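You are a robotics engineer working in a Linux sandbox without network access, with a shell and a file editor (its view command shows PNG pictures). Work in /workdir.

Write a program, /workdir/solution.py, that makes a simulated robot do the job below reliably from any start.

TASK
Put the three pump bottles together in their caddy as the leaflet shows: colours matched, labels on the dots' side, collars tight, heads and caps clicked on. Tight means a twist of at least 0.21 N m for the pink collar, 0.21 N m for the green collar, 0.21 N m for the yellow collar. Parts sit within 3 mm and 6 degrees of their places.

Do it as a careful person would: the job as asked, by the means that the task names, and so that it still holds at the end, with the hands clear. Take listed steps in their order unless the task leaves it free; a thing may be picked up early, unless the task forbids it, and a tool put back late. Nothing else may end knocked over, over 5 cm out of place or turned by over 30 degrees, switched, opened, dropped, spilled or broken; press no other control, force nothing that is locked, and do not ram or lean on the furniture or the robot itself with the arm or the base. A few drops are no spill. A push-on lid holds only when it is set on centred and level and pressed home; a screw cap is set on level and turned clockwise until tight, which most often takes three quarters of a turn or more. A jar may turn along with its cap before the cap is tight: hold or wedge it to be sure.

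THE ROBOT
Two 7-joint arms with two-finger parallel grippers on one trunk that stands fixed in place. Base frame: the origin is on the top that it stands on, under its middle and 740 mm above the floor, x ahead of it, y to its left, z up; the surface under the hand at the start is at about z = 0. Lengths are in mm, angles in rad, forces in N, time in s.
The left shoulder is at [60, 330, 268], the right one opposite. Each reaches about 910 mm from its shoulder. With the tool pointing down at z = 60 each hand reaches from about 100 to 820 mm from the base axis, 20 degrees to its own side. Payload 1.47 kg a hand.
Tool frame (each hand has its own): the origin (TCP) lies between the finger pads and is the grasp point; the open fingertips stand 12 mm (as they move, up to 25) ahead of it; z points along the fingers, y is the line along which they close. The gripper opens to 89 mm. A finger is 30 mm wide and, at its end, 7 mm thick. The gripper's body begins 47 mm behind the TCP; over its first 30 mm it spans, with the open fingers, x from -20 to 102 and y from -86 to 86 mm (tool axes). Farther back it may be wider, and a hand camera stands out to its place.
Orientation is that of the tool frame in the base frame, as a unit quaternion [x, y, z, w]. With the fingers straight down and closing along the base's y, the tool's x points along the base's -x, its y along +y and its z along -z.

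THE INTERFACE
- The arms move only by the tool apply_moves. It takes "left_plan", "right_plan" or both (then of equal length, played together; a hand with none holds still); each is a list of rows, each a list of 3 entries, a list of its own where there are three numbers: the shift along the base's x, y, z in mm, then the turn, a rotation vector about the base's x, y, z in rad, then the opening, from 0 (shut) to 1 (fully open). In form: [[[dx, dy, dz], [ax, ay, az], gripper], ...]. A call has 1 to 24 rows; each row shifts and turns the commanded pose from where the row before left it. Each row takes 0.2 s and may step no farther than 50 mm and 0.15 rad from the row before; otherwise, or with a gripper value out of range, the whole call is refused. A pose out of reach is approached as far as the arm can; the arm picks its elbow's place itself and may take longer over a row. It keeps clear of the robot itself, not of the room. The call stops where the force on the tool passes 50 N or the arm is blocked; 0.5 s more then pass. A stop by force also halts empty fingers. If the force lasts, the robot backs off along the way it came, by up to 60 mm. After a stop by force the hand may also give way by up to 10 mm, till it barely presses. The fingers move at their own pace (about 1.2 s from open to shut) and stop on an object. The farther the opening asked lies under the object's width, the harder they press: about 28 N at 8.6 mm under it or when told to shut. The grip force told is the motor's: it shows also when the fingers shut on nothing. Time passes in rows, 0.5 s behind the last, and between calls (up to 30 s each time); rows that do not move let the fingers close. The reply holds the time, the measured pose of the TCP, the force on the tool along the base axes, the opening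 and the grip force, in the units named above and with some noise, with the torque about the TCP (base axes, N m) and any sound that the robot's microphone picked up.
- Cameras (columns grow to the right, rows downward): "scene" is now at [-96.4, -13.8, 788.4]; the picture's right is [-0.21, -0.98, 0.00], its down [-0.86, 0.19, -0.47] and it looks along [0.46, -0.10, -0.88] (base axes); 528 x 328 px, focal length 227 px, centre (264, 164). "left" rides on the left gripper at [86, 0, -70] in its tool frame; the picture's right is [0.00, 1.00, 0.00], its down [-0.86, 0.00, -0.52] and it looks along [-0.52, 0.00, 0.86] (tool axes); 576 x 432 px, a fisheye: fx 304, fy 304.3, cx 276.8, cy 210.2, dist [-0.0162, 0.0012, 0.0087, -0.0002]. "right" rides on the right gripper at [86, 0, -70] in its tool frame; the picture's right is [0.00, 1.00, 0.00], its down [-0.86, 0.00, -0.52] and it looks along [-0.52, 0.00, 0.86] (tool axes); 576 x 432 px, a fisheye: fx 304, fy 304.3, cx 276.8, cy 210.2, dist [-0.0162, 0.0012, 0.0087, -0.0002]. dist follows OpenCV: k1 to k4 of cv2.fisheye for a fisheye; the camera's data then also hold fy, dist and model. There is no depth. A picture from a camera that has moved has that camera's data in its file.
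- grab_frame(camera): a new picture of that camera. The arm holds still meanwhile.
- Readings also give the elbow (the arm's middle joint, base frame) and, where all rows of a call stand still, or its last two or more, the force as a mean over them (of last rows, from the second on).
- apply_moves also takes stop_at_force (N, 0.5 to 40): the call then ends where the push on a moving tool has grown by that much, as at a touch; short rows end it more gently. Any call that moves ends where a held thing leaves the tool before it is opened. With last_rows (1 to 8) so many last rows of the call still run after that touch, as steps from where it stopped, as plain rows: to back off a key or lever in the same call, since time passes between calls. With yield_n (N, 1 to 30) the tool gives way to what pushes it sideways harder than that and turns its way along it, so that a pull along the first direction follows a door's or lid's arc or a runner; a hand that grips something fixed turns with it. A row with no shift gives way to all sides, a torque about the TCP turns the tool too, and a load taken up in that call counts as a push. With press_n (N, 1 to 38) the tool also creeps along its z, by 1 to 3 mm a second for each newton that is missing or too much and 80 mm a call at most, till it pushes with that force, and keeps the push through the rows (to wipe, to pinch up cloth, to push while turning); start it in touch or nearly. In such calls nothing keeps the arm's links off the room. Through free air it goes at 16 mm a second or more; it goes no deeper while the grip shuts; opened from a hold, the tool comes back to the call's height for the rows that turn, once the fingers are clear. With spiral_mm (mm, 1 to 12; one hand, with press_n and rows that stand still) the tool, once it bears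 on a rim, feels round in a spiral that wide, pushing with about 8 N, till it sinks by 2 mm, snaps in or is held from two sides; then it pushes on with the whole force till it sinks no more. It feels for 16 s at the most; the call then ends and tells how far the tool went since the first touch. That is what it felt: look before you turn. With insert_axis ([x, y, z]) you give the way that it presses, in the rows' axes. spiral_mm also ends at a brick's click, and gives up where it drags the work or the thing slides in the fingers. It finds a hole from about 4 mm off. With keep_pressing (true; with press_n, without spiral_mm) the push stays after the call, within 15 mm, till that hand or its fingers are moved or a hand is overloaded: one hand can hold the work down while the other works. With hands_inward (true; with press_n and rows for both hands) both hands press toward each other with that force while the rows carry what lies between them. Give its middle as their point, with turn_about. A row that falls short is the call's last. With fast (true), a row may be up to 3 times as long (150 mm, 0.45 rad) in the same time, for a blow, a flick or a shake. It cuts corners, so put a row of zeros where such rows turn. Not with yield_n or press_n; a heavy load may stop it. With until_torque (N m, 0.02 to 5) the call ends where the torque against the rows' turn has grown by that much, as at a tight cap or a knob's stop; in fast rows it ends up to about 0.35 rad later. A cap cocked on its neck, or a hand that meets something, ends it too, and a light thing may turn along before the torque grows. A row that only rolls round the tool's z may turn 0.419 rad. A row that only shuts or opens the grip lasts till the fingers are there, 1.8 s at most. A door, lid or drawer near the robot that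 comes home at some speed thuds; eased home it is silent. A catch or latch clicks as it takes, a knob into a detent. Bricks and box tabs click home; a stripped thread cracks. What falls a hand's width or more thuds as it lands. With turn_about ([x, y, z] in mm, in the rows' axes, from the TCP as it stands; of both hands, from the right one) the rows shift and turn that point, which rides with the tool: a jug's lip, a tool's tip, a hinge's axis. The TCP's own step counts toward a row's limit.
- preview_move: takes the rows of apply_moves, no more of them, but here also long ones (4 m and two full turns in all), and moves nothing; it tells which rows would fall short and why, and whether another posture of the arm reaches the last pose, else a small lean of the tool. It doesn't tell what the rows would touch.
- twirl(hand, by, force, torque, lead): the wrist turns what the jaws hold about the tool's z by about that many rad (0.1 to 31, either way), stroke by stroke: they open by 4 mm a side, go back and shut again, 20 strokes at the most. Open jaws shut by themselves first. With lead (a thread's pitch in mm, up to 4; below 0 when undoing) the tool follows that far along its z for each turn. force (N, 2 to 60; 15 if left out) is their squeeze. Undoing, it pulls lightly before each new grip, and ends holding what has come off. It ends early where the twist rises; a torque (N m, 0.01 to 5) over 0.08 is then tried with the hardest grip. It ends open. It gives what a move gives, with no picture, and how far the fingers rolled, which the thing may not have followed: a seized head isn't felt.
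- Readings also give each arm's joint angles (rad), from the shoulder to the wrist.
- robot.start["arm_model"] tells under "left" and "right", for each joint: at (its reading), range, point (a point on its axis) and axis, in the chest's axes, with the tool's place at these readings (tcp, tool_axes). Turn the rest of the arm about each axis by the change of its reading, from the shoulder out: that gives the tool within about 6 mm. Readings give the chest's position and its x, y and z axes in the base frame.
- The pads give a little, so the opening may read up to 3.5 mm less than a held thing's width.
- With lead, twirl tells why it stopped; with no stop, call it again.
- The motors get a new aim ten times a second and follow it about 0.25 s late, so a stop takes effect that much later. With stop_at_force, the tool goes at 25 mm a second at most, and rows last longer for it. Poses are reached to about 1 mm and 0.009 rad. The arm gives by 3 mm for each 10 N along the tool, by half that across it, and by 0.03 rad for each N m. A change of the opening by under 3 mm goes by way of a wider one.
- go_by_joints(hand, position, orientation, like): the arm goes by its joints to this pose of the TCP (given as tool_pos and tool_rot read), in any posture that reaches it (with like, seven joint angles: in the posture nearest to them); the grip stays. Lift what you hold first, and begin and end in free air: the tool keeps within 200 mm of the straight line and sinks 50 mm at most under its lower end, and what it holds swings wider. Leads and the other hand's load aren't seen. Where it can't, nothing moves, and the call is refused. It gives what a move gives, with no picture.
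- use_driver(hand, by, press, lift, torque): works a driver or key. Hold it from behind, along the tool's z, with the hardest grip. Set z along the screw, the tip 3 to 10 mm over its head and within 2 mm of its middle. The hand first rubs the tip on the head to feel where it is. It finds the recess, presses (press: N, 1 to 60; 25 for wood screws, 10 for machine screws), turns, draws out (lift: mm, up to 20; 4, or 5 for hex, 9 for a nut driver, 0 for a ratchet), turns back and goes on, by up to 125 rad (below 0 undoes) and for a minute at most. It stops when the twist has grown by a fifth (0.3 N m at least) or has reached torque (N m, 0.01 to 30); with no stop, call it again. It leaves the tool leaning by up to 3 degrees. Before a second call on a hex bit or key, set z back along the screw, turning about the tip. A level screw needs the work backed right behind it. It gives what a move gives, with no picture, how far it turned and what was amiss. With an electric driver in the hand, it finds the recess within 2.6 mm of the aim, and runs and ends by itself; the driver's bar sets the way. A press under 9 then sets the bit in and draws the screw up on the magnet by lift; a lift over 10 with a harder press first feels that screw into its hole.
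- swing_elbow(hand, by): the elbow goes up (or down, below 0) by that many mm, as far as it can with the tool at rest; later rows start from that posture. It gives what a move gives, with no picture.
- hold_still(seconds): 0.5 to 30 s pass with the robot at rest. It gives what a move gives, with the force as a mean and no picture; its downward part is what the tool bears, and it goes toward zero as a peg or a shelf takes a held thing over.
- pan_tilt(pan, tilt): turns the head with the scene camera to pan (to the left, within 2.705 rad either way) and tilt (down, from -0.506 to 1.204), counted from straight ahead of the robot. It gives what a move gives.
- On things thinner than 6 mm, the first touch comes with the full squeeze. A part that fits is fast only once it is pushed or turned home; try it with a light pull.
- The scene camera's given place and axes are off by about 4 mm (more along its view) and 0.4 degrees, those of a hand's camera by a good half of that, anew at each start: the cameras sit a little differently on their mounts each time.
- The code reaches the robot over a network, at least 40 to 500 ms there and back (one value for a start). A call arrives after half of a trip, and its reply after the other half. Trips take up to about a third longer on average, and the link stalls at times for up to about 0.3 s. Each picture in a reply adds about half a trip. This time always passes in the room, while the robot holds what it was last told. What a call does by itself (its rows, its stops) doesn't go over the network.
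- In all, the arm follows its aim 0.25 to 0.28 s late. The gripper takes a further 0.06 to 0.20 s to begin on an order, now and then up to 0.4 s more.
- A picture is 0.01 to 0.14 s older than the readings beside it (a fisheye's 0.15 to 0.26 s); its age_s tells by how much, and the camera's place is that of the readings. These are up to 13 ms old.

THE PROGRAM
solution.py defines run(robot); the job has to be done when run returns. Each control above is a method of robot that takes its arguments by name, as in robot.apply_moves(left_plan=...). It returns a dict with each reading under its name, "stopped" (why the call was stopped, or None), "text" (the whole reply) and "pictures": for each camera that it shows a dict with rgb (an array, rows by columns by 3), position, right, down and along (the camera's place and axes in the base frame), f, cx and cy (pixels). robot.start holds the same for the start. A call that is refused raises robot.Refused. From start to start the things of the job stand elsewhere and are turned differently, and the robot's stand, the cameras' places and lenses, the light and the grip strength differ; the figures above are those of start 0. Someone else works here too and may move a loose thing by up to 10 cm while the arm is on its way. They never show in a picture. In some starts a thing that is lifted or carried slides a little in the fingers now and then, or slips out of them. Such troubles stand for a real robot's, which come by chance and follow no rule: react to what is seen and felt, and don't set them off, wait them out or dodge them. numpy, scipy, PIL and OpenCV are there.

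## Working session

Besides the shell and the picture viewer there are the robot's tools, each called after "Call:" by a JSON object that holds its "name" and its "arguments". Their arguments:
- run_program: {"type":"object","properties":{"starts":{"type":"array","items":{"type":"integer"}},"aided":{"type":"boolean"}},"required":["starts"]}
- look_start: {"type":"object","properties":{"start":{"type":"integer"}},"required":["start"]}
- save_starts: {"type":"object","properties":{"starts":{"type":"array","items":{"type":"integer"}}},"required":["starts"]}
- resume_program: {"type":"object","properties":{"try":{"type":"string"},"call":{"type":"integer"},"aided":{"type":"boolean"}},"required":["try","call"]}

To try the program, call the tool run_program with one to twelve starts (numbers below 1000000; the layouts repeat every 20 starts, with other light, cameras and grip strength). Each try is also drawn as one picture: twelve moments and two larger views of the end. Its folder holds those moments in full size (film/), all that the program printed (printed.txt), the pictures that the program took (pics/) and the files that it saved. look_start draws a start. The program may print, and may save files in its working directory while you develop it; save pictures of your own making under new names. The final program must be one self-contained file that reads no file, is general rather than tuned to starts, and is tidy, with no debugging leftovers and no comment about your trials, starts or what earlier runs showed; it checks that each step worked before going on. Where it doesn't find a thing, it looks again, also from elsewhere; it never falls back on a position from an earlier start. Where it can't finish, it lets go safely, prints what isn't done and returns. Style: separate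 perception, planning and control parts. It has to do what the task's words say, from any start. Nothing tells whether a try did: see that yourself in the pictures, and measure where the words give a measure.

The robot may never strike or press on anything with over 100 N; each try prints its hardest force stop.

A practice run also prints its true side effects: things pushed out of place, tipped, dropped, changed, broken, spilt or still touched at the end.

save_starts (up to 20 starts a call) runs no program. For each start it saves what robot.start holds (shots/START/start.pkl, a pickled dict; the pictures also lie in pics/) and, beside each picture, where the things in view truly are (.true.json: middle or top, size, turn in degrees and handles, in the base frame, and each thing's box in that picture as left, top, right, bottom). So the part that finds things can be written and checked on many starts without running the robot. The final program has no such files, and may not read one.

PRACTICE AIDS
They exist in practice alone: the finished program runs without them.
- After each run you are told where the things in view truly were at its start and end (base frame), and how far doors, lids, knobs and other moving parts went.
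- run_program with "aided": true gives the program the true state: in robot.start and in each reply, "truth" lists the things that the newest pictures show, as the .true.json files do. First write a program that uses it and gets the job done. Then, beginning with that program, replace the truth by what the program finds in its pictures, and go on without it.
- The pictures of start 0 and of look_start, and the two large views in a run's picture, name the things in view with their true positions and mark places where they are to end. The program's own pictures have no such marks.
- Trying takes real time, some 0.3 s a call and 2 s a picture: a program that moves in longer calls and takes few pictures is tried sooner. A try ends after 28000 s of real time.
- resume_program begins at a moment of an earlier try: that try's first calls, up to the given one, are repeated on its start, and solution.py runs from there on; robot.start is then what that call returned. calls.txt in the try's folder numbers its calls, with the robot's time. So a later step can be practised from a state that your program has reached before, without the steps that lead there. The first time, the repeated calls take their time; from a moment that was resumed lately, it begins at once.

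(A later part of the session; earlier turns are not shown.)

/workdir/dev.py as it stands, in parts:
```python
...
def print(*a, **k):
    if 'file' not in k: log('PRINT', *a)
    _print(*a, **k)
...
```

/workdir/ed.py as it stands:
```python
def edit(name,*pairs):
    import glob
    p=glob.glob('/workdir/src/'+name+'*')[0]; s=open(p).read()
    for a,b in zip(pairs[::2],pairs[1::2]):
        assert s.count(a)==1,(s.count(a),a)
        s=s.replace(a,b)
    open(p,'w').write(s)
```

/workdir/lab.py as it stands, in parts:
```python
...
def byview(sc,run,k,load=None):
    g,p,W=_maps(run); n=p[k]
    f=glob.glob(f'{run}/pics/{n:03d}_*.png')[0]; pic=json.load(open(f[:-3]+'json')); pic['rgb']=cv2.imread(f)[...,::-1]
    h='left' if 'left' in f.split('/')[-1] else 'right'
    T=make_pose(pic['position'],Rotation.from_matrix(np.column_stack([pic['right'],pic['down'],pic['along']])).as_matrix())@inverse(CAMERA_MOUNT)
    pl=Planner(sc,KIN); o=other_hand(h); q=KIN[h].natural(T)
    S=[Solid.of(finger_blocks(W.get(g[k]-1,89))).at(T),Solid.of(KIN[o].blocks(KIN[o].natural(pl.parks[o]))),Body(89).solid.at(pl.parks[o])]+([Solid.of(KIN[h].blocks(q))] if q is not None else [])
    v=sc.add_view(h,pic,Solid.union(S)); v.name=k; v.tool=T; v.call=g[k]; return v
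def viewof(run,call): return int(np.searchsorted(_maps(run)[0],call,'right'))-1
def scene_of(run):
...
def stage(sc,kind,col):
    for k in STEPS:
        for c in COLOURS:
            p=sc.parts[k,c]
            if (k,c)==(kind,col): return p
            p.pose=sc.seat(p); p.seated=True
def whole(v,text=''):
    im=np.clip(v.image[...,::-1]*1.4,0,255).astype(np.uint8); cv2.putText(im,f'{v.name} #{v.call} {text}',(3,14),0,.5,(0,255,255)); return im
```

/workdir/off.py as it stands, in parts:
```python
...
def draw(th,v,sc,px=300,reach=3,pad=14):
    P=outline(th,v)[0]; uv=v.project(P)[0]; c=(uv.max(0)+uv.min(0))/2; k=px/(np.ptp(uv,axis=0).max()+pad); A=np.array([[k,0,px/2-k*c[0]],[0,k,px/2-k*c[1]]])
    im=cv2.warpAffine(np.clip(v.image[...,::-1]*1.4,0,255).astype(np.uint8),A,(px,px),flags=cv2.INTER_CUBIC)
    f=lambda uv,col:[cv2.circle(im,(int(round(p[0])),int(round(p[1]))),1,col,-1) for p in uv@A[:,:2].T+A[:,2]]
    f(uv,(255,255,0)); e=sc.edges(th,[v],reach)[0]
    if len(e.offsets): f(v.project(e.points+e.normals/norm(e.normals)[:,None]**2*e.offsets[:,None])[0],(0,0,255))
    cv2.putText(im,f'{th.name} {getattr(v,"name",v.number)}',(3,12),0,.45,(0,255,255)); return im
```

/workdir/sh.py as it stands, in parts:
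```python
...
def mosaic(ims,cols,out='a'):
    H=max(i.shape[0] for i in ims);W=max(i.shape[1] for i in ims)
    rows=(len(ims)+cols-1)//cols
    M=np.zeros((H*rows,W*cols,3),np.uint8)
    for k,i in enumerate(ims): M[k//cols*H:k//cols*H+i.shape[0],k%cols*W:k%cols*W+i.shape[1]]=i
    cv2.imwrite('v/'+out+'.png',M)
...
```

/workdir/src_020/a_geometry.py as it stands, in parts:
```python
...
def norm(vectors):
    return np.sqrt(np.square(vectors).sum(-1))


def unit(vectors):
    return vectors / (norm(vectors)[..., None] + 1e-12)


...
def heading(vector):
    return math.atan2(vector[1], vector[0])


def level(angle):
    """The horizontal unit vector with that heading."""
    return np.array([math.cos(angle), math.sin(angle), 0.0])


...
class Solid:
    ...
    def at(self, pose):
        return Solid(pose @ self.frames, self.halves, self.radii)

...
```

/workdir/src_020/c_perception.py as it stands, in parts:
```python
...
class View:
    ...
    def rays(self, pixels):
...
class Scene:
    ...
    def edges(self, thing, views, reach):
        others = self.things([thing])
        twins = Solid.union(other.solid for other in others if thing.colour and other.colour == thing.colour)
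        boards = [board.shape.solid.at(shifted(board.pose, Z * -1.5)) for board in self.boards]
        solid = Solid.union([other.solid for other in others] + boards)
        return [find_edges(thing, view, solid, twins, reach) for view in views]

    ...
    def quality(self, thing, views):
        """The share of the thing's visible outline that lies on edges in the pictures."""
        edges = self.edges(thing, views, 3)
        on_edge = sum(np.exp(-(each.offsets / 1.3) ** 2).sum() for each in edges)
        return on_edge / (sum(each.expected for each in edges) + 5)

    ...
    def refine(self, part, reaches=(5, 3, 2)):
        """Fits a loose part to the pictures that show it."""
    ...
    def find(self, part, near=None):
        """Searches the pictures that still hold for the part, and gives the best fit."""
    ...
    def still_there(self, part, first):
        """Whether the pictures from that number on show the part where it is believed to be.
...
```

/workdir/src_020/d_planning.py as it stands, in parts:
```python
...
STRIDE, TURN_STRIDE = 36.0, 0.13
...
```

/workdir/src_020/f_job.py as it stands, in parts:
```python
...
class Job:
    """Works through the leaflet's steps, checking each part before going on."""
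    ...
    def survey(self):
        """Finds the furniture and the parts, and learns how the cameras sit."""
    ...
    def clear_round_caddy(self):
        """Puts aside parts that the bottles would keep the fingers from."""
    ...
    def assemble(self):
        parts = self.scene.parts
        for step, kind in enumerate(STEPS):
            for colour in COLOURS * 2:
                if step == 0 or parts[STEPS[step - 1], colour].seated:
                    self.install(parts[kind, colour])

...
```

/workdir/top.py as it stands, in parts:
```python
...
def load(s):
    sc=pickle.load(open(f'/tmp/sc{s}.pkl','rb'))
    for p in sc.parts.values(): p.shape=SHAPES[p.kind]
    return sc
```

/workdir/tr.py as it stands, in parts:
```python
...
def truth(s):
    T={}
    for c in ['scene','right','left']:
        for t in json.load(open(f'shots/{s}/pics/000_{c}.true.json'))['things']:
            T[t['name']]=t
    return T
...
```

```bash
cd /workdir; cat ed.py; python3 - <<'E'
from ed import edit
edit('d_', '''    count = math.ceil(max(norm(last - first) * (1 if base is None else 1.25) / STRIDE,
                          (abs(spin) + norm(rest)) / TURN_STRIDE, 1e-6))
    poses = []
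    for share in np.arange(1, count + 1) / count:
        position = first + share * (last - first)
        if base is not None:
            radius = np.interp(share, [0, 1], [norm((end - base)[:2]) for end in (first, last)])
            bearing = np.interp(share, [0, 1], [heading(end - base) for end in (first, last)])
            position = base + radius * level(bearing) + position[2] * Z
''', '''    length = norm(last - first)
    if base is not None:
        radii, bearings = np.transpose([(norm((end - base)[:2]), heading(end - base)) for end in (first, last)])
        length = math.hypot(np.ptp(radii), radii.max() * np.ptp(bearings), last[2] - first[2])
    count = math.ceil(max(length / STRIDE, (abs(spin) + norm(rest)) / TURN_STRIDE, 1e-6))
    poses = []
    for share in np.arange(1, count + 1) / count:
        position = first + share * (last - first)
        if base is not None:
            radius, bearing = (np.interp(share, [0, 1], ends) for ends in (radii, bearings))
            position = base + radius * level(bearing) + position[2] * Z
''')
E
grep -n "still_there\|SETBACK" runs/020_start12[1236]/log.txt runs/020_start125/log.txt runs/020_start137/log.txt | grep -v refused | cut -c1-170 | head -70
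```

```text
def edit(name,*pairs):
    import glob
    p=glob.glob('/workdir/src/'+name+'*')[0]; s=open(p).read()
    for a,b in zip(pairs[::2],pairs[1::2]):
        assert s.count(a)==1,(s.count(a),a)
        s=s.replace(a,b)
    open(p,'w').write(s)
runs/020_start121/log.txt:109:700s #344 still_there pink collar False err[-57.7  33.   -0.2] tilt 0+0 
runs/020_start121/log.txt:110:700s #344 SETBACK it is no longer where it was
runs/020_start121/log.txt:112:717s #352 still_there green cap False err[ 0.7 -0.9  0. ] tilt 0+0 
runs/020_start121/log.txt:114:736s #363 still_there green cap False err[-3.3 -6.2 14.5] tilt 0+2 
runs/020_start121/log.txt:148:1074s #466 still_there pink head False err[ 0.4 -0.7 -0.5] tilt 0+0 yaw+6 
runs/020_start121/log.txt:163:1245s #518 still_there pink head False err[ 2.   1.9 -8.5] tilt 0+0 yaw-3 
runs/020_start121/log.txt:166:1260s #524 still_there pink head False err[ 0.5 -0.4 -0.5] tilt 0+0 yaw+4 
runs/020_start121/log.txt:167:1260s #524 SETBACK it is no longer where it was
runs/020_start121/log.txt:257:1695s #775 still_there yellow cap False err[ 0.7 -0.8  0.7] tilt 90+0 
runs/020_start121/log.txt:260:1712s #781 still_there yellow cap False err[-1.5 -0.5 -7. ] tilt 90-0 
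runs/020_start121/log.txt:261:1712s #781 SETBACK it is no longer where it was
runs/020_start121/log.txt:264:1739s #795 still_there yellow cap False err[ 0.4 -0.4  0.8] tilt 90-0 
runs/020_start121/log.txt:265:1739s #795 SETBACK it is no longer where it was
runs/020_start121/log.txt:268:1778s #813 still_there yellow cap False err[ 0.2 -0.2  1. ] tilt 90-0 
runs/020_start121/log.txt:269:1778s #813 SETBACK it is no longer where it was
runs/020_start121/log.txt:272:1821s #831 still_there yellow cap False err[ 0.4 -0.5  1. ] tilt 90+0 
runs/020_start121/log.txt:273:1821s #831 SETBACK it is no longer where it was
runs/020_start121/log.txt:276:1860s #849 still_there yellow cap False err[ 0.6 -0.4  0.5] tilt 90+0 
runs/020_start121/log.txt:277:1860s #849 SETBACK it is no longer where it was
runs/020_start121/log.txt:280:1903s #867 still_there yellow cap False err[ 0.6 -0.3  0.8] tilt 90-0 
runs/020_start121/log.txt:281:1903s #867 SETBACK it is no longer where it was
runs/020_start121/log.txt:284:1943s #883 still_there yellow cap False err[ 0.5 -0.6  1. ] tilt 90+0 
runs/020_start121/log.txt:285:1943s #883 SETBACK it is no longer where it was
runs/020_start121/log.txt:290:1978s #899 still_there yellow cap False err[ 0.6 -0.4  0.8] tilt 90-0 
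runs/020_start121/log.txt:291:1978s #899 SETBACK it is no longer where it was
runs/020_start121/log.txt:294:2011s #913 still_there yellow cap False err[ 0.4 -0.8  0.6] tilt 90-0 
runs/020_start121/log.txt:295:2011s #913 SETBACK it is no longer where it was
runs/020_start121/log.txt:300:2064s #943 still_there yellow cap False err[ 0.3 -1.6  0. ] tilt 90+0 
runs/020_start121/log.txt:303:2082s #949 still_there yellow cap False err[-2.  -1.  -7.2] tilt 90-0 
runs/020_start121/log.txt:304:2082s #949 SETBACK it is no longer where it was
runs/020_start121/log.txt:307:2110s #963 still_there yellow cap False err[ 0.2 -0.7  1. ] tilt 90+0 
runs/020_start121/log.txt:308:2110s #963 SETBACK it is no longer where it was
runs/020_start122/log.txt:10:151s #96 still_there yellow cap False err[-1.2  0.3  0.5] tilt 90+0 
runs/020_start122/log.txt:25:231s #143 still_there yellow cap False err[-0.5  5.4 -4.8] tilt 90+1 
runs/020_start122/log.txt:28:247s #151 SETBACK there is no clear way to carry it
runs/020_start122/log.txt:46:318s #201 still_there green collar False err[-0.9  0.1 -0. ] tilt 0+0 
runs/020_start122/log.txt:100:514s #331 still_there pink head False err[-0.6 -0.5 -0.5] tilt 0+0 yaw-3 
runs/020_start122/log.txt:115:649s #371 still_there green head False err[-0.6  0.4 -0.6] tilt 0+0 yaw+5 
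runs/020_start122/log.txt:116:649s #371 still_there yellow head False err[-0.9  0.8 -0.5] tilt 0+0 yaw-4 
runs/020_start122/log.txt:131:798s #417 still_there pink head False err[-9.3  3.5 -6.3] tilt 0+31 yaw-10 
runs/020_start122/log.txt:146:934s #454 still_there yellow head False err[ 2.8 -9.5 -8.5] tilt 0+0 yaw+5 
runs/020_start122/log.txt:170:1074s #534 still_there green head False err[-18.5 -73.7  -0.6] tilt 0+0 yaw+52 
runs/020_start122/log.txt:171:1074s #534 SETBACK it is no longer where it was
runs/020_start122/log.txt:247:1455s #785 still_there yellow cap False err[-1.5  0.9  2.6] tilt 90+5 
runs/020_start122/log.txt:254:1498s #814 still_there yellow cap False err[-0.9  0.3  0.7] tilt 90+0 
runs/020_start122/log.txt:255:1498s #814 SETBACK it is no longer where it was
runs/020_start122/log.txt:260:1551s #847 still_there yellow cap False err[-1.4  0.3 -2. ] tilt 0+0 
runs/020_start122/log.txt:263:1573s #856 SETBACK it lies otherwise than it seemed
runs/020_start122/log.txt:266:1600s #872 still_there yellow cap False err[-0.8  0.6 -0.4] tilt 0+0 
runs/020_start122/log.txt:267:1600s #872 SETBACK it is no longer where it was
runs/020_start123/log.txt:42:276s #163 still_there green cap False err[ 0.9 -3.9 15.2] tilt 90-44 
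runs/020_start123/log.txt:56:326s #195 still_there green head False err[ 0.6 -1.6 -1.7] tilt 90+0 
runs/020_start123/log.txt:70:369s #225 still_there yellow collar False err[ 0.6  1.  -0. ] tilt 0+0 
runs/020_start123/log.txt:84:415s #255 still_there yellow collar False err[0.3 1.2 0. ] tilt 0+0 
runs/020_start123/log.txt:118:705s #358 still_there green collar False err[ 56.2 -78.7   0.1] tilt 0+0 
runs/020_start123/log.txt:119:705s #358 SETBACK it is no longer where it was
runs/020_start123/log.txt:156:1055s #484 still_there pink head False err[ 0.7  0.5 -0.2] tilt 0+0 yaw+0 
runs/020_start123/log.txt:159:1080s #493 still_there pink head False err[-0.   0.  -4.6] tilt 0+4 yaw-1 
runs/020_start123/log.txt:160:1080s #493 SETBACK it is no longer where it was
runs/020_start123/log.txt:162:1097s #504 still_there pink cap False err[ 2.3  1.1 -0.1] tilt 0+0 
runs/020_start123/log.txt:183:1213s #577 still_there green head False err[-8.3 -5.6 -1.1] tilt 0+22 yaw+17 
runs/020_start123/log.txt:185:1213s #577 still_there pink cap False err[ 18.8   8.9 -48.1] tilt 0+9 
runs/020_start123/log.txt:229:1431s #713 still_there yellow cap False err[-0.1  0.1 -0. ] tilt 0+0 
runs/020_start126/log.txt:26:274s #149 still_there yellow cap False err[-1.5 -1.   0.5] tilt 90-0 
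runs/020_start126/log.txt:31:342s #180 still_there yellow head False err[-1.  -0.2 -0.5] tilt 0+0 yaw-1 
runs/020_start126/log.txt:36:402s #209 still_there yellow head False err[ 1.2 -1.8 -7.2] tilt 0+5 yaw-0 
runs/020_start126/log.txt:131:1018s #458 still_there yellow head False err[-0.2  0.2 -0.5] tilt 0+0 yaw-5 
runs/020_start126/log.txt:148:1190s #507 still_there pink head False err[-0.6 -0.6 -0.6] tilt 0+0 yaw+2 
runs/020_start126/log.txt:149:1190s #507 SETBACK it is no longer where it was
runs/020_start126/log.txt:156:1254s #542 still_there yellow head False err[-2.9 -0.4 -8.4] tilt 0+3 yaw-1 
```

```bash
cd /workdir; cat > u8.py <<'E'
from lab import *
ims=[]
def truth_at(run,call):
    f=open(run+'/replies.pkl','rb'); T={}; n=0
    while n<=call:
        try: name,kw,r=pickle.load(f)
        except EOFError: break
        for t in r.get('truth') or []: T[t['name']]=t
        n+=1
    return T
cases=[('121',795,'cap','yellow'),('121',831,'cap','yellow'),('122',814,'cap','yellow'),('122',872,'cap','yellow'),('126',507,'head','pink'),('121',524,'head','pink')]
for s,call,kind,col in cases:
    run='runs/020_start'+s; sc=scene_of(run); k=viewof(run,call); v=byview(sc,run,k)
    ims.append(whole(v,s))
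mosaic(ims,3)
E
python3 u8.py
```

```text
(no output)
```

View /workdir/v/a.png

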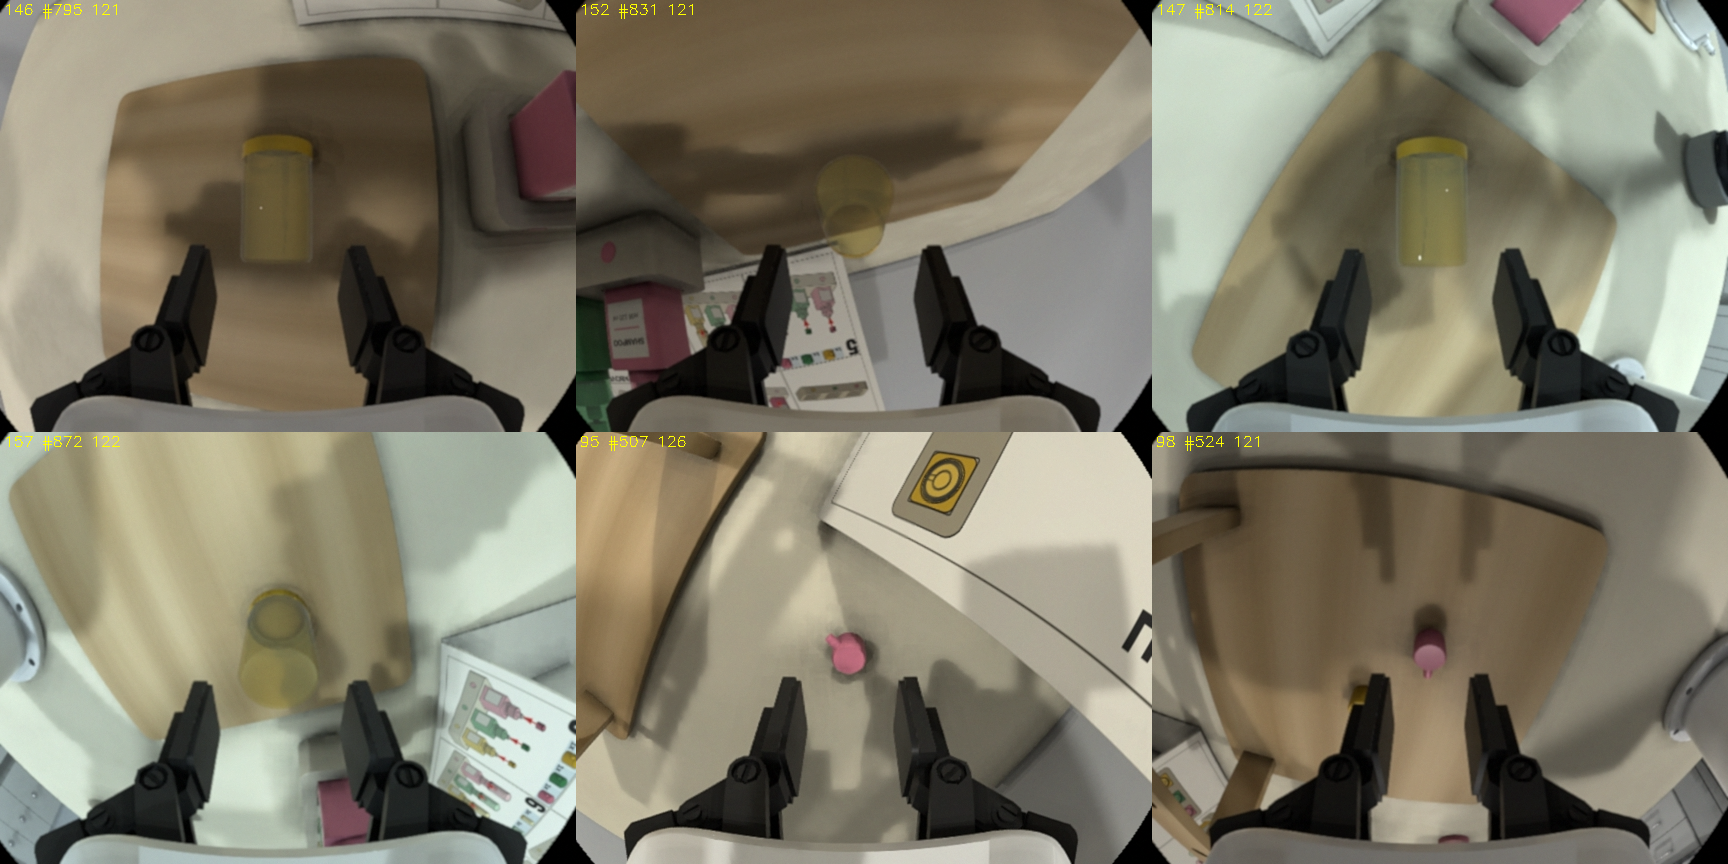

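```bash
cd /workdir; cat rp.py; grep -h "END cpu" runs/020_*/log.txt; sed -n 1,230p src/b_models.py
```

```text
from off import *
def calls(run):
    out=[]; f=open(run+'/replies.pkl','rb')
    try:
        while 1: out.append(pickle.load(f))
    except EOFError: pass
    return out
def tool(r,h): return make_pose(r[h+'_tool_pos'],Rotation.from_quat(r[h+'_tool_rot']).as_matrix())
1683s #846 END cpu 108
2246s #1033 END cpu 222
1668s #917 END cpu 130
1631s #838 END cpu 172
1564s #840 END cpu 116
1825s #970 END cpu 159
1862s #903 END cpu 104
1722s #868 END cpu 114
1510s #781 END cpu 102
1431s #732 END cpu 105
1672s #924 END cpu 135
1536s #884 END cpu 110


# ======================================================================================
# Models of the parts, the furniture and the robot
# ======================================================================================

COLOURS = ("pink", "green", "yellow")
STEPS = ("bottle", "pump", "collar", "head", "cap")
HANDS = ("left", "right")

# A part's z axis points up when it is assembled; labels, nozzles and the caddy's dots face its -y.
POCKETS = {"pink": -75.0, "green": 0.0, "yellow": 75.0}
SEAT_HEIGHTS = {"bottle": 10.0, "pump": 116.0, "collar": 103.0, "head": 136.5, "cap": 94.0}
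CADDY_HEIGHT = 40.0
BOARD_HEIGHT = 8.0
RACK_HEIGHT = 116.0
LEAFLET_SHEET = make_pose((0, 0, 0), turn(Y * math.radians(30.3)))
RACK_PITCH = 70.0
TABLE_SIZE = np.array([800.0, 1400.0])
SIDE_WALL_GAP = 90.0  # from the table's right edge; the back wall stands at its far edge

# A mark tells poses with like outlines apart. Its score is gain * (layer - reference - threshold),
# with the reference taken at a second set of points if there is one.
Mark = namedtuple("Mark", "points normals layer gain threshold reference", defaults=[None])


class Shape:
    """What a kind of thing looks like, in its own frame."""

    def __init__(self, blocks, contours=None, tint=0.5, marks=(), spins=1, flips=False, spacing=3.0):
        self.blocks = blocks
        self.solid = Solid.of(blocks)
        self.contours = contours or blocks
        self.contour_vertices = [block.vertices() for block in self.contours]
        self.tint = tint
        self.marks = marks
        self.middle = blocks[0].frame[:3, 3]
        self.vertices = np.vstack([block.corners for block in blocks])
        self.size = norm(self.vertices - self.middle).max()
        self.cloud = np.vstack([block.surface(spacing) for block in blocks])
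        turns = [np.eye(4)] + [turned(np.eye(4), X * math.pi, self.middle)] * flips
        self.lookalikes = [flip @ make_pose(rotation=turn(Z * spin)) for flip in turns for spin in circle(spins)]


def square(half, zs, radius=0.0, x=0.0):
    return box((x - half, x + half), (-half, half), zs, radius)


def make_shapes():
    label = lattice([-10, 0, 10], [-23], [44, 56, 68]).reshape(-1, 3)
    nozzle = np.array([[0, -y, 10.5] for y in (11.5, 12.5, 13.5)])
    pockets = [square(23.75, (CADDY_HEIGHT, CADDY_HEIGHT), x=x) for x in POCKETS.values()]
    dots = [rod((x, -39, 20), (x, -37, 20), 6.0) for x in POCKETS.values()]
    return {
        "bottle": Shape([square(22.9, (0, 83), 5.0), disc(17.1, 83, 89), disc(11.05, 89, 106)],
                        spins=4, flips=True,
                        marks=[Mark(label, -Y, "tint", -4.0, 0.25), Mark(ring(7, 100, 8), None, "tint", 8.0, 0.25)]),
        "pump": Shape([disc(6.5, 2.6, 17), disc(10.6, 0, 2.6), disc(5.6, -27, 0),
                       disc(2.85, 17, 29, white=True), disc(2.0, -96, -27, white=True)], spacing=2.5),
        "collar": Shape([disc(15.55, 0, 18)], flips=True,
                        marks=[Mark(ring(9.8, 18), Z, "luma", 3.0, -0.2, ring(13.8, 18)),
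                               Mark(ring(9.8, 0), -Z, "luma", -3.0, -0.2, ring(13.8, 0))]),
        "head": Shape([disc(8.5, 0, 15), rod((0, -7, 10.5), (0, -14.7, 10.5), 2.4)], spins=24, flips=True,
                      marks=[Mark(nozzle, None, "tint", 4.0, 0.15),
                             Mark(ring(1.5, 15, 6), Z, "luma", 2.0, -0.25, ring(6.5, 15, 6)),
                             Mark(ring(1.5, 0, 6), -Z, "luma", -2.0, -0.25, ring(6.5, 0, 6))], spacing=2.5),
        "cap": Shape([disc(19.3, 0, 64), disc(20.0, 0, 8)], tint=0.2, flips=True,
                     marks=[Mark(ring(20, 4), ring(1, 0), "tint", 4.0, 0.0, ring(19.3, 16))]),
        "caddy": Shape([box((-114, 114), (-38, 38), (0, CADDY_HEIGHT), 12.0)] + dots, spacing=4.0,
                       contours=[box((-114, 114), (-38, 38), (CADDY_HEIGHT, CADDY_HEIGHT), 12.0)] + pockets),
        "board": Shape([box((-120, 120), (-125, 125), (0, BOARD_HEIGHT), 10.0)], tint=0.17, spacing=5.0,
                       contours=[box((-120, 120), (-125, 125), (BOARD_HEIGHT, BOARD_HEIGHT), 10.0)]),
        "rack": Shape([box((-15, 15), (-102, 102), (108, RACK_HEIGHT))]
                      + [box((-17, 17), (side * 93, side * 103), (0, RACK_HEIGHT)) for side in (-1, 1)],
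                      spacing=4.0),
        "leaflet": Shape([box((-2, 6), (-215, 215), (0, 310), frame=LEAFLET_SHEET),
                          box((0, 200), (-215, 215), (0, 6)), box((100, 200), (-215, 215), (0, 170))],
                         contours=[box((0, 0), (-210, 210), (7, 306), frame=LEAFLET_SHEET)], spacing=9.0),
        "post": Shape([disc(43, 0, 85), box((-130, 62), (-26, 26), (78, 104)),
                       rod((0, 0, 90), (-110, 0, 600), 27)], spacing=7.0),
    }


SHAPES = make_shapes()


class Thing:
    """Something on the table, with what is believed about it."""

    def __init__(self, kind, colour=None, pose=None):
        self.kind, self.colour, self.shape = kind, colour, SHAPES[kind]
        self.name = f"{colour} {kind}" if colour else kind
        self.pose = pose
        self.since = 0  # the first view that shows it where it is now
        self.seated = False
        self.last_place = None  # where to look for it if its pose is not known

    def at(self, pose):
        return Thing(self.kind, self.colour, pose)

    @property
    def middle(self):
        return to_outer(self.pose, self.shape.middle)

    @property
    def solid(self):
        return self.shape.solid.at(self.pose)

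    @property
    def cloud(self):
        return to_outer(self.pose, self.shape.cloud)


def other_hand(hand):
    return HANDS[1 - HANDS.index(hand)]


FULL_OPENING = 89.0
CAMERA_MOUNT = make_pose((85.65, 0, -70.25), turn(Y * -0.5433) @ turn(Z * math.pi / 2))
HAND_BODY = [box((-22, 22), (-45, 45), (-78, -47)), box((-38, 38), (-52, 52), (-150, -76), 30.0),
             box((-57, -30), (-18, 18), (-120, -77)), disc(48, -250, -150)]
HAND_CAMERA = [box((66, 107), (-18, 18), (-100, -57)), box((30, 90), (-18, 18), (-127, -82))]


def finger_angle(opening):
    return math.asin((opening / 2 - 9) / 55)


def tip_reach(opening):
    """How far the fingertips stand ahead of the tool's origin."""
    return 55 * math.cos(finger_angle(opening)) - 29.9


def finger_blocks(opening):
    """The fingers and their knuckles, in the tool frame."""
    inner, tip, angle = opening / 2, tip_reach(opening), finger_angle(opening) + 0.42
    knuckle = np.array([35 + 50 * math.sin(angle), -91 + 50 * math.cos(angle)])
    blocks = []
    for side in (-1, 1):
        blocks.append(box((-15, 15), (side * inner, side * (inner + 9)), (tip - 8, tip)))
        blocks.append(box((-15, 15), (side * inner, side * (inner + 12.5)), (tip - 46, tip - 8)))
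        for start, end in (((inner + 11, tip - 46), knuckle), ((35, -91), knuckle)):
            ends = np.array([[0, side * start[0], start[1]], [0, side * end[0], end[1]]])
            along = unit(ends[1] - ends[0])
            frame = make_pose(ends.mean(0), np.column_stack([X, np.cross(along, X), along]))
            blocks.append(Block(frame, (17, 9, norm(ends[1] - ends[0]) / 2 + 7)))
    return blocks


class Kinematics:
    """One arm's joints, as a product of turns about their axes."""

    LINK_RADIUS = 52.0

    def __init__(self, model, chest):
        self.zero = np.array(model["at"])
        self.limits = np.array(model["range"])
        self.limits[3, 1] += 0.1  # with its elbow folded shut, the arm gains a little by swinging it aside
        self.points = to_outer(chest, model["point"])
        self.axes = unit(np.array(model["axis"]) @ chest[:3, :3].T)
        tool_axes = Rotation.from_matrix(np.array(model["tool_axes"]).T).as_matrix()
        self.tool = chest @ make_pose(model["tcp"], tool_axes)
        self.base = self.points[0] * [1, 1, 0]
        self.cross = np.cross(np.eye(3), self.axes[:, None])

    def forward(self, joints):
        """The tool's pose, and a point on each joint's axis with that axis."""
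        angles = (joints - self.zero)[:, None, None]
        turns = np.eye(3) + np.sin(angles) * self.cross + (1 - np.cos(angles)) * (self.cross @ self.cross)
        links = np.tile(np.eye(4), (7, 1, 1))
        links[:, :3, :3] = turns
        links[:, :3, 3] = self.points - (turns @ self.points[:, :, None])[..., 0]
        for index in range(1, 7):
            links[index] = links[index - 1] @ links[index]
        points = (links[:, :3, :3] @ self.points[:, :, None])[..., 0] + links[:, :3, 3]
        return links[6] @ self.tool, points, (links[:, :3, :3] @ self.axes[:, :, None])[..., 0]

    def follow(self, joints, goal, rounds=4, untwist=False):
        """The joints that reach the goal with the least motion, as the arm picks them, or None."""
        joints = np.array(joints, float)
        for _ in range(rounds + 1):
            tool, points, axes = self.forward(joints)
            shift, rotation = difference(goal, tool)
            error = np.concatenate([shift / 300, rotation])
            twist = np.zeros(7)
            twist[2] = -0.5 * joints[2] * untwist
            if norm(error) < 0.003 and abs(twist[2]) < 0.02:
                return joints
            levers = (tool[:3, 3] - points) / 300
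            speeds = axes[:, [1, 2, 0]] * levers[:, [2, 0, 1]] - axes[:, [2, 0, 1]] * levers[:, [1, 2, 0]]
            jacobian = np.hstack([speeds, axes]).T
            error = error * min(1, 0.4 / (norm(error) + 1e-9)) - jacobian @ twist
            joints += twist + jacobian.T @ np.linalg.solve(jacobian @ jacobian.T + 1e-4 * np.eye(6), error)
        return None

    def natural(self, goal):
        """The joints for a pose with the tool pointing down and the elbow up, or None."""
        bearing = heading(goal[:3, 3] - self.base)
        roll = wrap(bearing - heading(goal[:3, 0]))
        joints = self.follow([bearing * self.axes[0, 2], 0, 0, 2, 0, 1.3, roll], goal, 25, untwist=True)
        if joints is None:
            return None
        joints[6] = wrap(joints[6])
        return joints if self.slack(joints) > 0.1 else None

    def slack(self, joints):
        """How far the joints are from their nearest limit."""
        return min((joints - self.limits[:, 0]).min(), (self.limits[:, 1] - joints).min())

    def spine(self, joints):
        """Points along the middle of the arm, from its foot to above the wrist."""
        tool, points, _ = self.forward(joints)
        return np.array([self.base, points[1], points[3], points[5], to_outer(tool, -Z * 240)])

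    def blocks(self, joints):
        spine = self.spine(joints)
        links = [rod(start, end, self.LINK_RADIUS) for start, end in zip(spine, spine[1:])]
        return links + [rod(self.base, self.base + Z * 14, 64)]

    def foot_room(self):
        """The room round the arm's foot that the robot keeps its hands out of."""
        tiers = [(0, 0, 14, 67), (18, 14, 24, 58), (18, 24, 95, 67), (0, 95, 330, 76)]
        return [rod(self.base + [ahead, 0, bottom], self.base + [ahead, 0, top], radius)
                for ahead, bottom, top, radius in tiers]

    def room(self, joints):
        """The room round the whole arm that the robot keeps the other arm out of."""
        spine = self.spine(joints)
        links = [rod(start, end, 100) for start, end in zip(spine[1:], spine[2:])]
        return self.foot_room() + [rod(self.base + Z * 195, self.base + Z * 340, 133)] + links
```

```bash
cd /workdir; cat > replay.py <<'E'
"""replay.py SRC run...: replays runs with the code they were made with, saving scene snapshots at still_there/update/refine-in-pick"""
import sys,os,pickle,glob,json
os.environ['OPENBLAS_NUM_THREADS']='1'
src=sys.argv[1]
exec(''.join(open(f'/workdir/{src}/'+f).read() for f in sorted(os.listdir('/workdir/'+src)) if f[0] in 'abcdef' and f.endswith('.py')))
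cv2.setNumThreads(1)
class Done(BaseException): pass
class Robot:
    class Refused(Exception): pass
    def __init__(s,run):
        s.recs=[]; f=open(run+'/replies.pkl','rb')
        try:
            while 1: s.recs.append(pickle.load(f))
        except EOFError: pass
        s.start=s.recs[0][2]; s.n=0; s.k=0; s.run=run; s.truth={}
        s.pics=[f for f in sorted(glob.glob(run+'/pics/*_[lr]*.png'),key=lambda f:int(f.split('/')[-1].split('_')[0])) if int(f.split('/')[-1].split('_')[0])>0]
    def __getattr__(s,name):
        def call(**kw):
            if s.n+1>=len(s.recs): raise Done()
            nm,k,r=s.recs[s.n+1]
            same=nm==name and k.keys()==kw.keys() and all(len(k[x])==len(kw[x]) and np.allclose([y[0] for y in k[x]],[y[0] for y in kw[x]],atol=1.0) for x in k if x.endswith('plan'))
            if not same:
                s.bad+=1
                if s.bad>12: print('DIVERGED',s.run,s.n); raise Done()
                raise s.Refused('replay')
            s.n+=1
            for t in r.get('truth') or []: s.truth[t['name']]=t
            if name=='grab_frame':
                h=kw['camera']; r['pictures'][h]['rgb']=cv2.imread(s.pics[s.k])[...,::-1]; s.k+=1
            return r
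        return call
    bad=0
def snap(sc):
    return dict(parts={k:(p.pose,p.since,p.seated,p.last_place) for k,p in sc.parts.items()},caddy=sc.caddy.pose,views=[v.number for v in sc.views],count=sc.view_count,offs={h:c.offset for h,c in sc.cameras.items()})
for run in sys.argv[2:]:
    R=Robot(run); job=Job(R); sc=job.scene; S=[]; V={}
    def wrapm(name):
        f=getattr(sc,name)
        def g(part,*a):
            for v in sc.views: V[v.number]=v
            e=dict(what=name,call=R.n,key=(part.kind,part.colour),args=a,state=snap(sc),truth=dict(R.truth),caller=sys._getframe(1).f_code.co_name)
            r=f(part,*a); e['result']=r if name=='still_there' else tuple(r); S.append(e); return r
        setattr(sc,name,g)
    wrapm('still_there'); wrapm('update')
    try: job.survey(); job.clear_round_caddy(); job.assemble()
    except Done: pass
    del sc.still_there, sc.update
    pickle.dump((sc,S,V),open('/tmp/snap_'+run.split('/')[-1]+'.pkl','wb')); print(run,R.n,len(R.recs),len(S),R.bad,flush=True)
E
(python3 replay.py src_020 runs/020_start12{1,3,5,7} runs/020_start13{2,5} > /tmp/r1.txt 2>&1 &  python3 replay.py src_020 runs/020_start12{2,6,0,4} runs/020_start13{7,9} > /tmp/r2.txt 2>&1 &) ; sleep 420; cat /tmp/r1.txt /tmp/r2.txt
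```

```text
Traceback (most recent call last):
  File "/workdir/replay.py", line 36, in <module>
    R=Robot(run); job=Job(R); sc=job.scene; S=[]; V={}
  File "/workdir/replay.py", line 11, in __init__
    s.recs=[]; f=open(run+'/replies.pkl','rb')
                 ~~~~^^^^^^^^^^^^^^^^^^^^^^^^^
FileNotFoundError: [Errno 2] No such file or directory: 'runs/020_start121/replies.pkl'
Traceback (most recent call last):
  File "/workdir/replay.py", line 36, in <module>
    R=Robot(run); job=Job(R); sc=job.scene; S=[]; V={}
  File "/workdir/replay.py", line 11, in __init__
    s.recs=[]; f=open(run+'/replies.pkl','rb')
                 ~~~~^^^^^^^^^^^^^^^^^^^^^^^^^
FileNotFoundError: [Errno 2] No such file or directory: 'runs/020_start122/replies.pkl'
```

```bash
cd /workdir; ls -la runs/020_start121 | head -20; ls runs/020_start121/pics | head -5; ls runs/*/replies.pkl | head; du -sh runs; df -h /workdir | tail -1
```

```text
total 1548
drwxr-xr-x  4 agent agent    4096 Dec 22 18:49 .
drwxr-xr-x 57 agent agent    4096 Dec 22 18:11 ..
-rw-r--r--  1 agent agent  118625 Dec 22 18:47 calls.log
-rw-r--r--  1 agent agent   25137 Jan  1  1970 calls.txt
drwxr-xr-x  2 agent agent    4096 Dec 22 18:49 film
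-rw-r--r--  1 agent agent 1225621 Jan  1  1970 film.png
-rw-r--r--  1 agent agent   23604 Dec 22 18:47 log.txt
drwxr-xr-x  2 agent agent   20480 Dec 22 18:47 pics
-rw-r--r--  1 agent agent      36 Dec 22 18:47 printed.txt
-rw-r--r--  1 agent agent  135741 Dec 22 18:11 solution.py
000_left.json
000_left.png
000_right.json
000_right.png
000_scene.json
1.9G	runs
/dev/vda        252G  3.7G   78G   5% /ls: cannot access 'runs/*/replies.pkl': No such file or directory
```

```bash
cd /workdir; cat > u8.py <<'E'
from lab import *
ims=[]
cases=[('121',795,'cap','yellow'),('121',831,'cap','yellow'),('122',814,'cap','yellow'),('122',872,'cap','yellow'),('126',507,'head','pink'),('121',524,'head','pink'),('123',493,'head','pink'),('126',548,'head','yellow'),('125',898,'cap','yellow'),('137',758,'cap','yellow')]
for s,call,kind,col in cases:
    run='runs/020_start'+s; sc=scene_of(run); k=viewof(run,call); p=stage(sc,kind,col)
    sc.views=[]; p.since=sc.view_count; p.pose=None
    for j in (k-2,k-1): byview(sc,run,j)
    v=sc.views[-1]; near=v.eye+v.rays(np.array([277.,210]))*150
    f=sc.find(p,near)
    if p.pose is None: print(s,call,'lost',f.quality); continue
    v=byview(sc,run,k)
    t=p.at(p.pose); t.since=v.number
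    q0=sc.quality(t,[v]); e=sc.edges(t,[v],3)[0]; ims.append(draw(t,v,sc))
    f2=sc.refine(t,(7,5,3,2)); d=t.middle-p.middle; los=unit(p.middle-v.eye)
    print(s,call,p.middle,'q',round(f.quality,2),'hover q0',round(q0,2),e.expected,len(e.offsets),'refined',round(f2.quality,2),'d',d,'along',round(d@los,1),sc.still_there(p,v.number))
    ims.append(draw(t,v,sc))
mosaic(ims,6)
E
python3 u8.py
```

```text
121 795 [374.37 230.75  27.9 ] q 0.89 hover q0 0.33 66 49 refined 0.58 d [ 2.38  1.96 -5.62] along 6.2 False
121 831 [374.45 230.5   27.66] q 0.92 hover q0 0.46 60 55 refined 0.69 d [ 5.01  1.   -1.39] along 5.3 False
122 814 [308.23 249.44  27.88] q 0.71 hover q0 0.27 68 57 refined 0.68 d [-2.59  0.35 -7.95] along 7.9 False
122 872 [310.26 250.32  39.93] q 0.65 hover q0 0.4 65 49 refined 0.57 d [-2.34 -6.04 -7.88] along 10.1 False
126 507 [ 577.41 -259.06    7.5 ] q 0.74 hover q0 0.7 74 69 refined 0.76 d [ 0.14 -0.09 -0.02] along 0.1 True
121 524 [ 338.08 -334.32   15.5 ] q 0.76 hover q0 0.41 47 38 refined 0.54 d [ 0.54 -3.68  3.81] along -5.2 False
123 493 [204.6  -38.45   3.53] q 0.71 hover q0 0.26 69 55 refined 0.67 d [ 0.11 -0.25  3.98] along -3.4 True
126 548 [273.04 -84.67   7.5 ] q 0.61 hover q0 0.0 0 0 refined 0.0 d [ 0.  0. -0.] along 0.0 None
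125 898 [96.49 13.09 31.98] q 0.57 hover q0 0.51 67 58 refined 0.73 d [-2.66  0.93 -3.46] along 4.4 False
137 758 lost 0.21552454031459245
```

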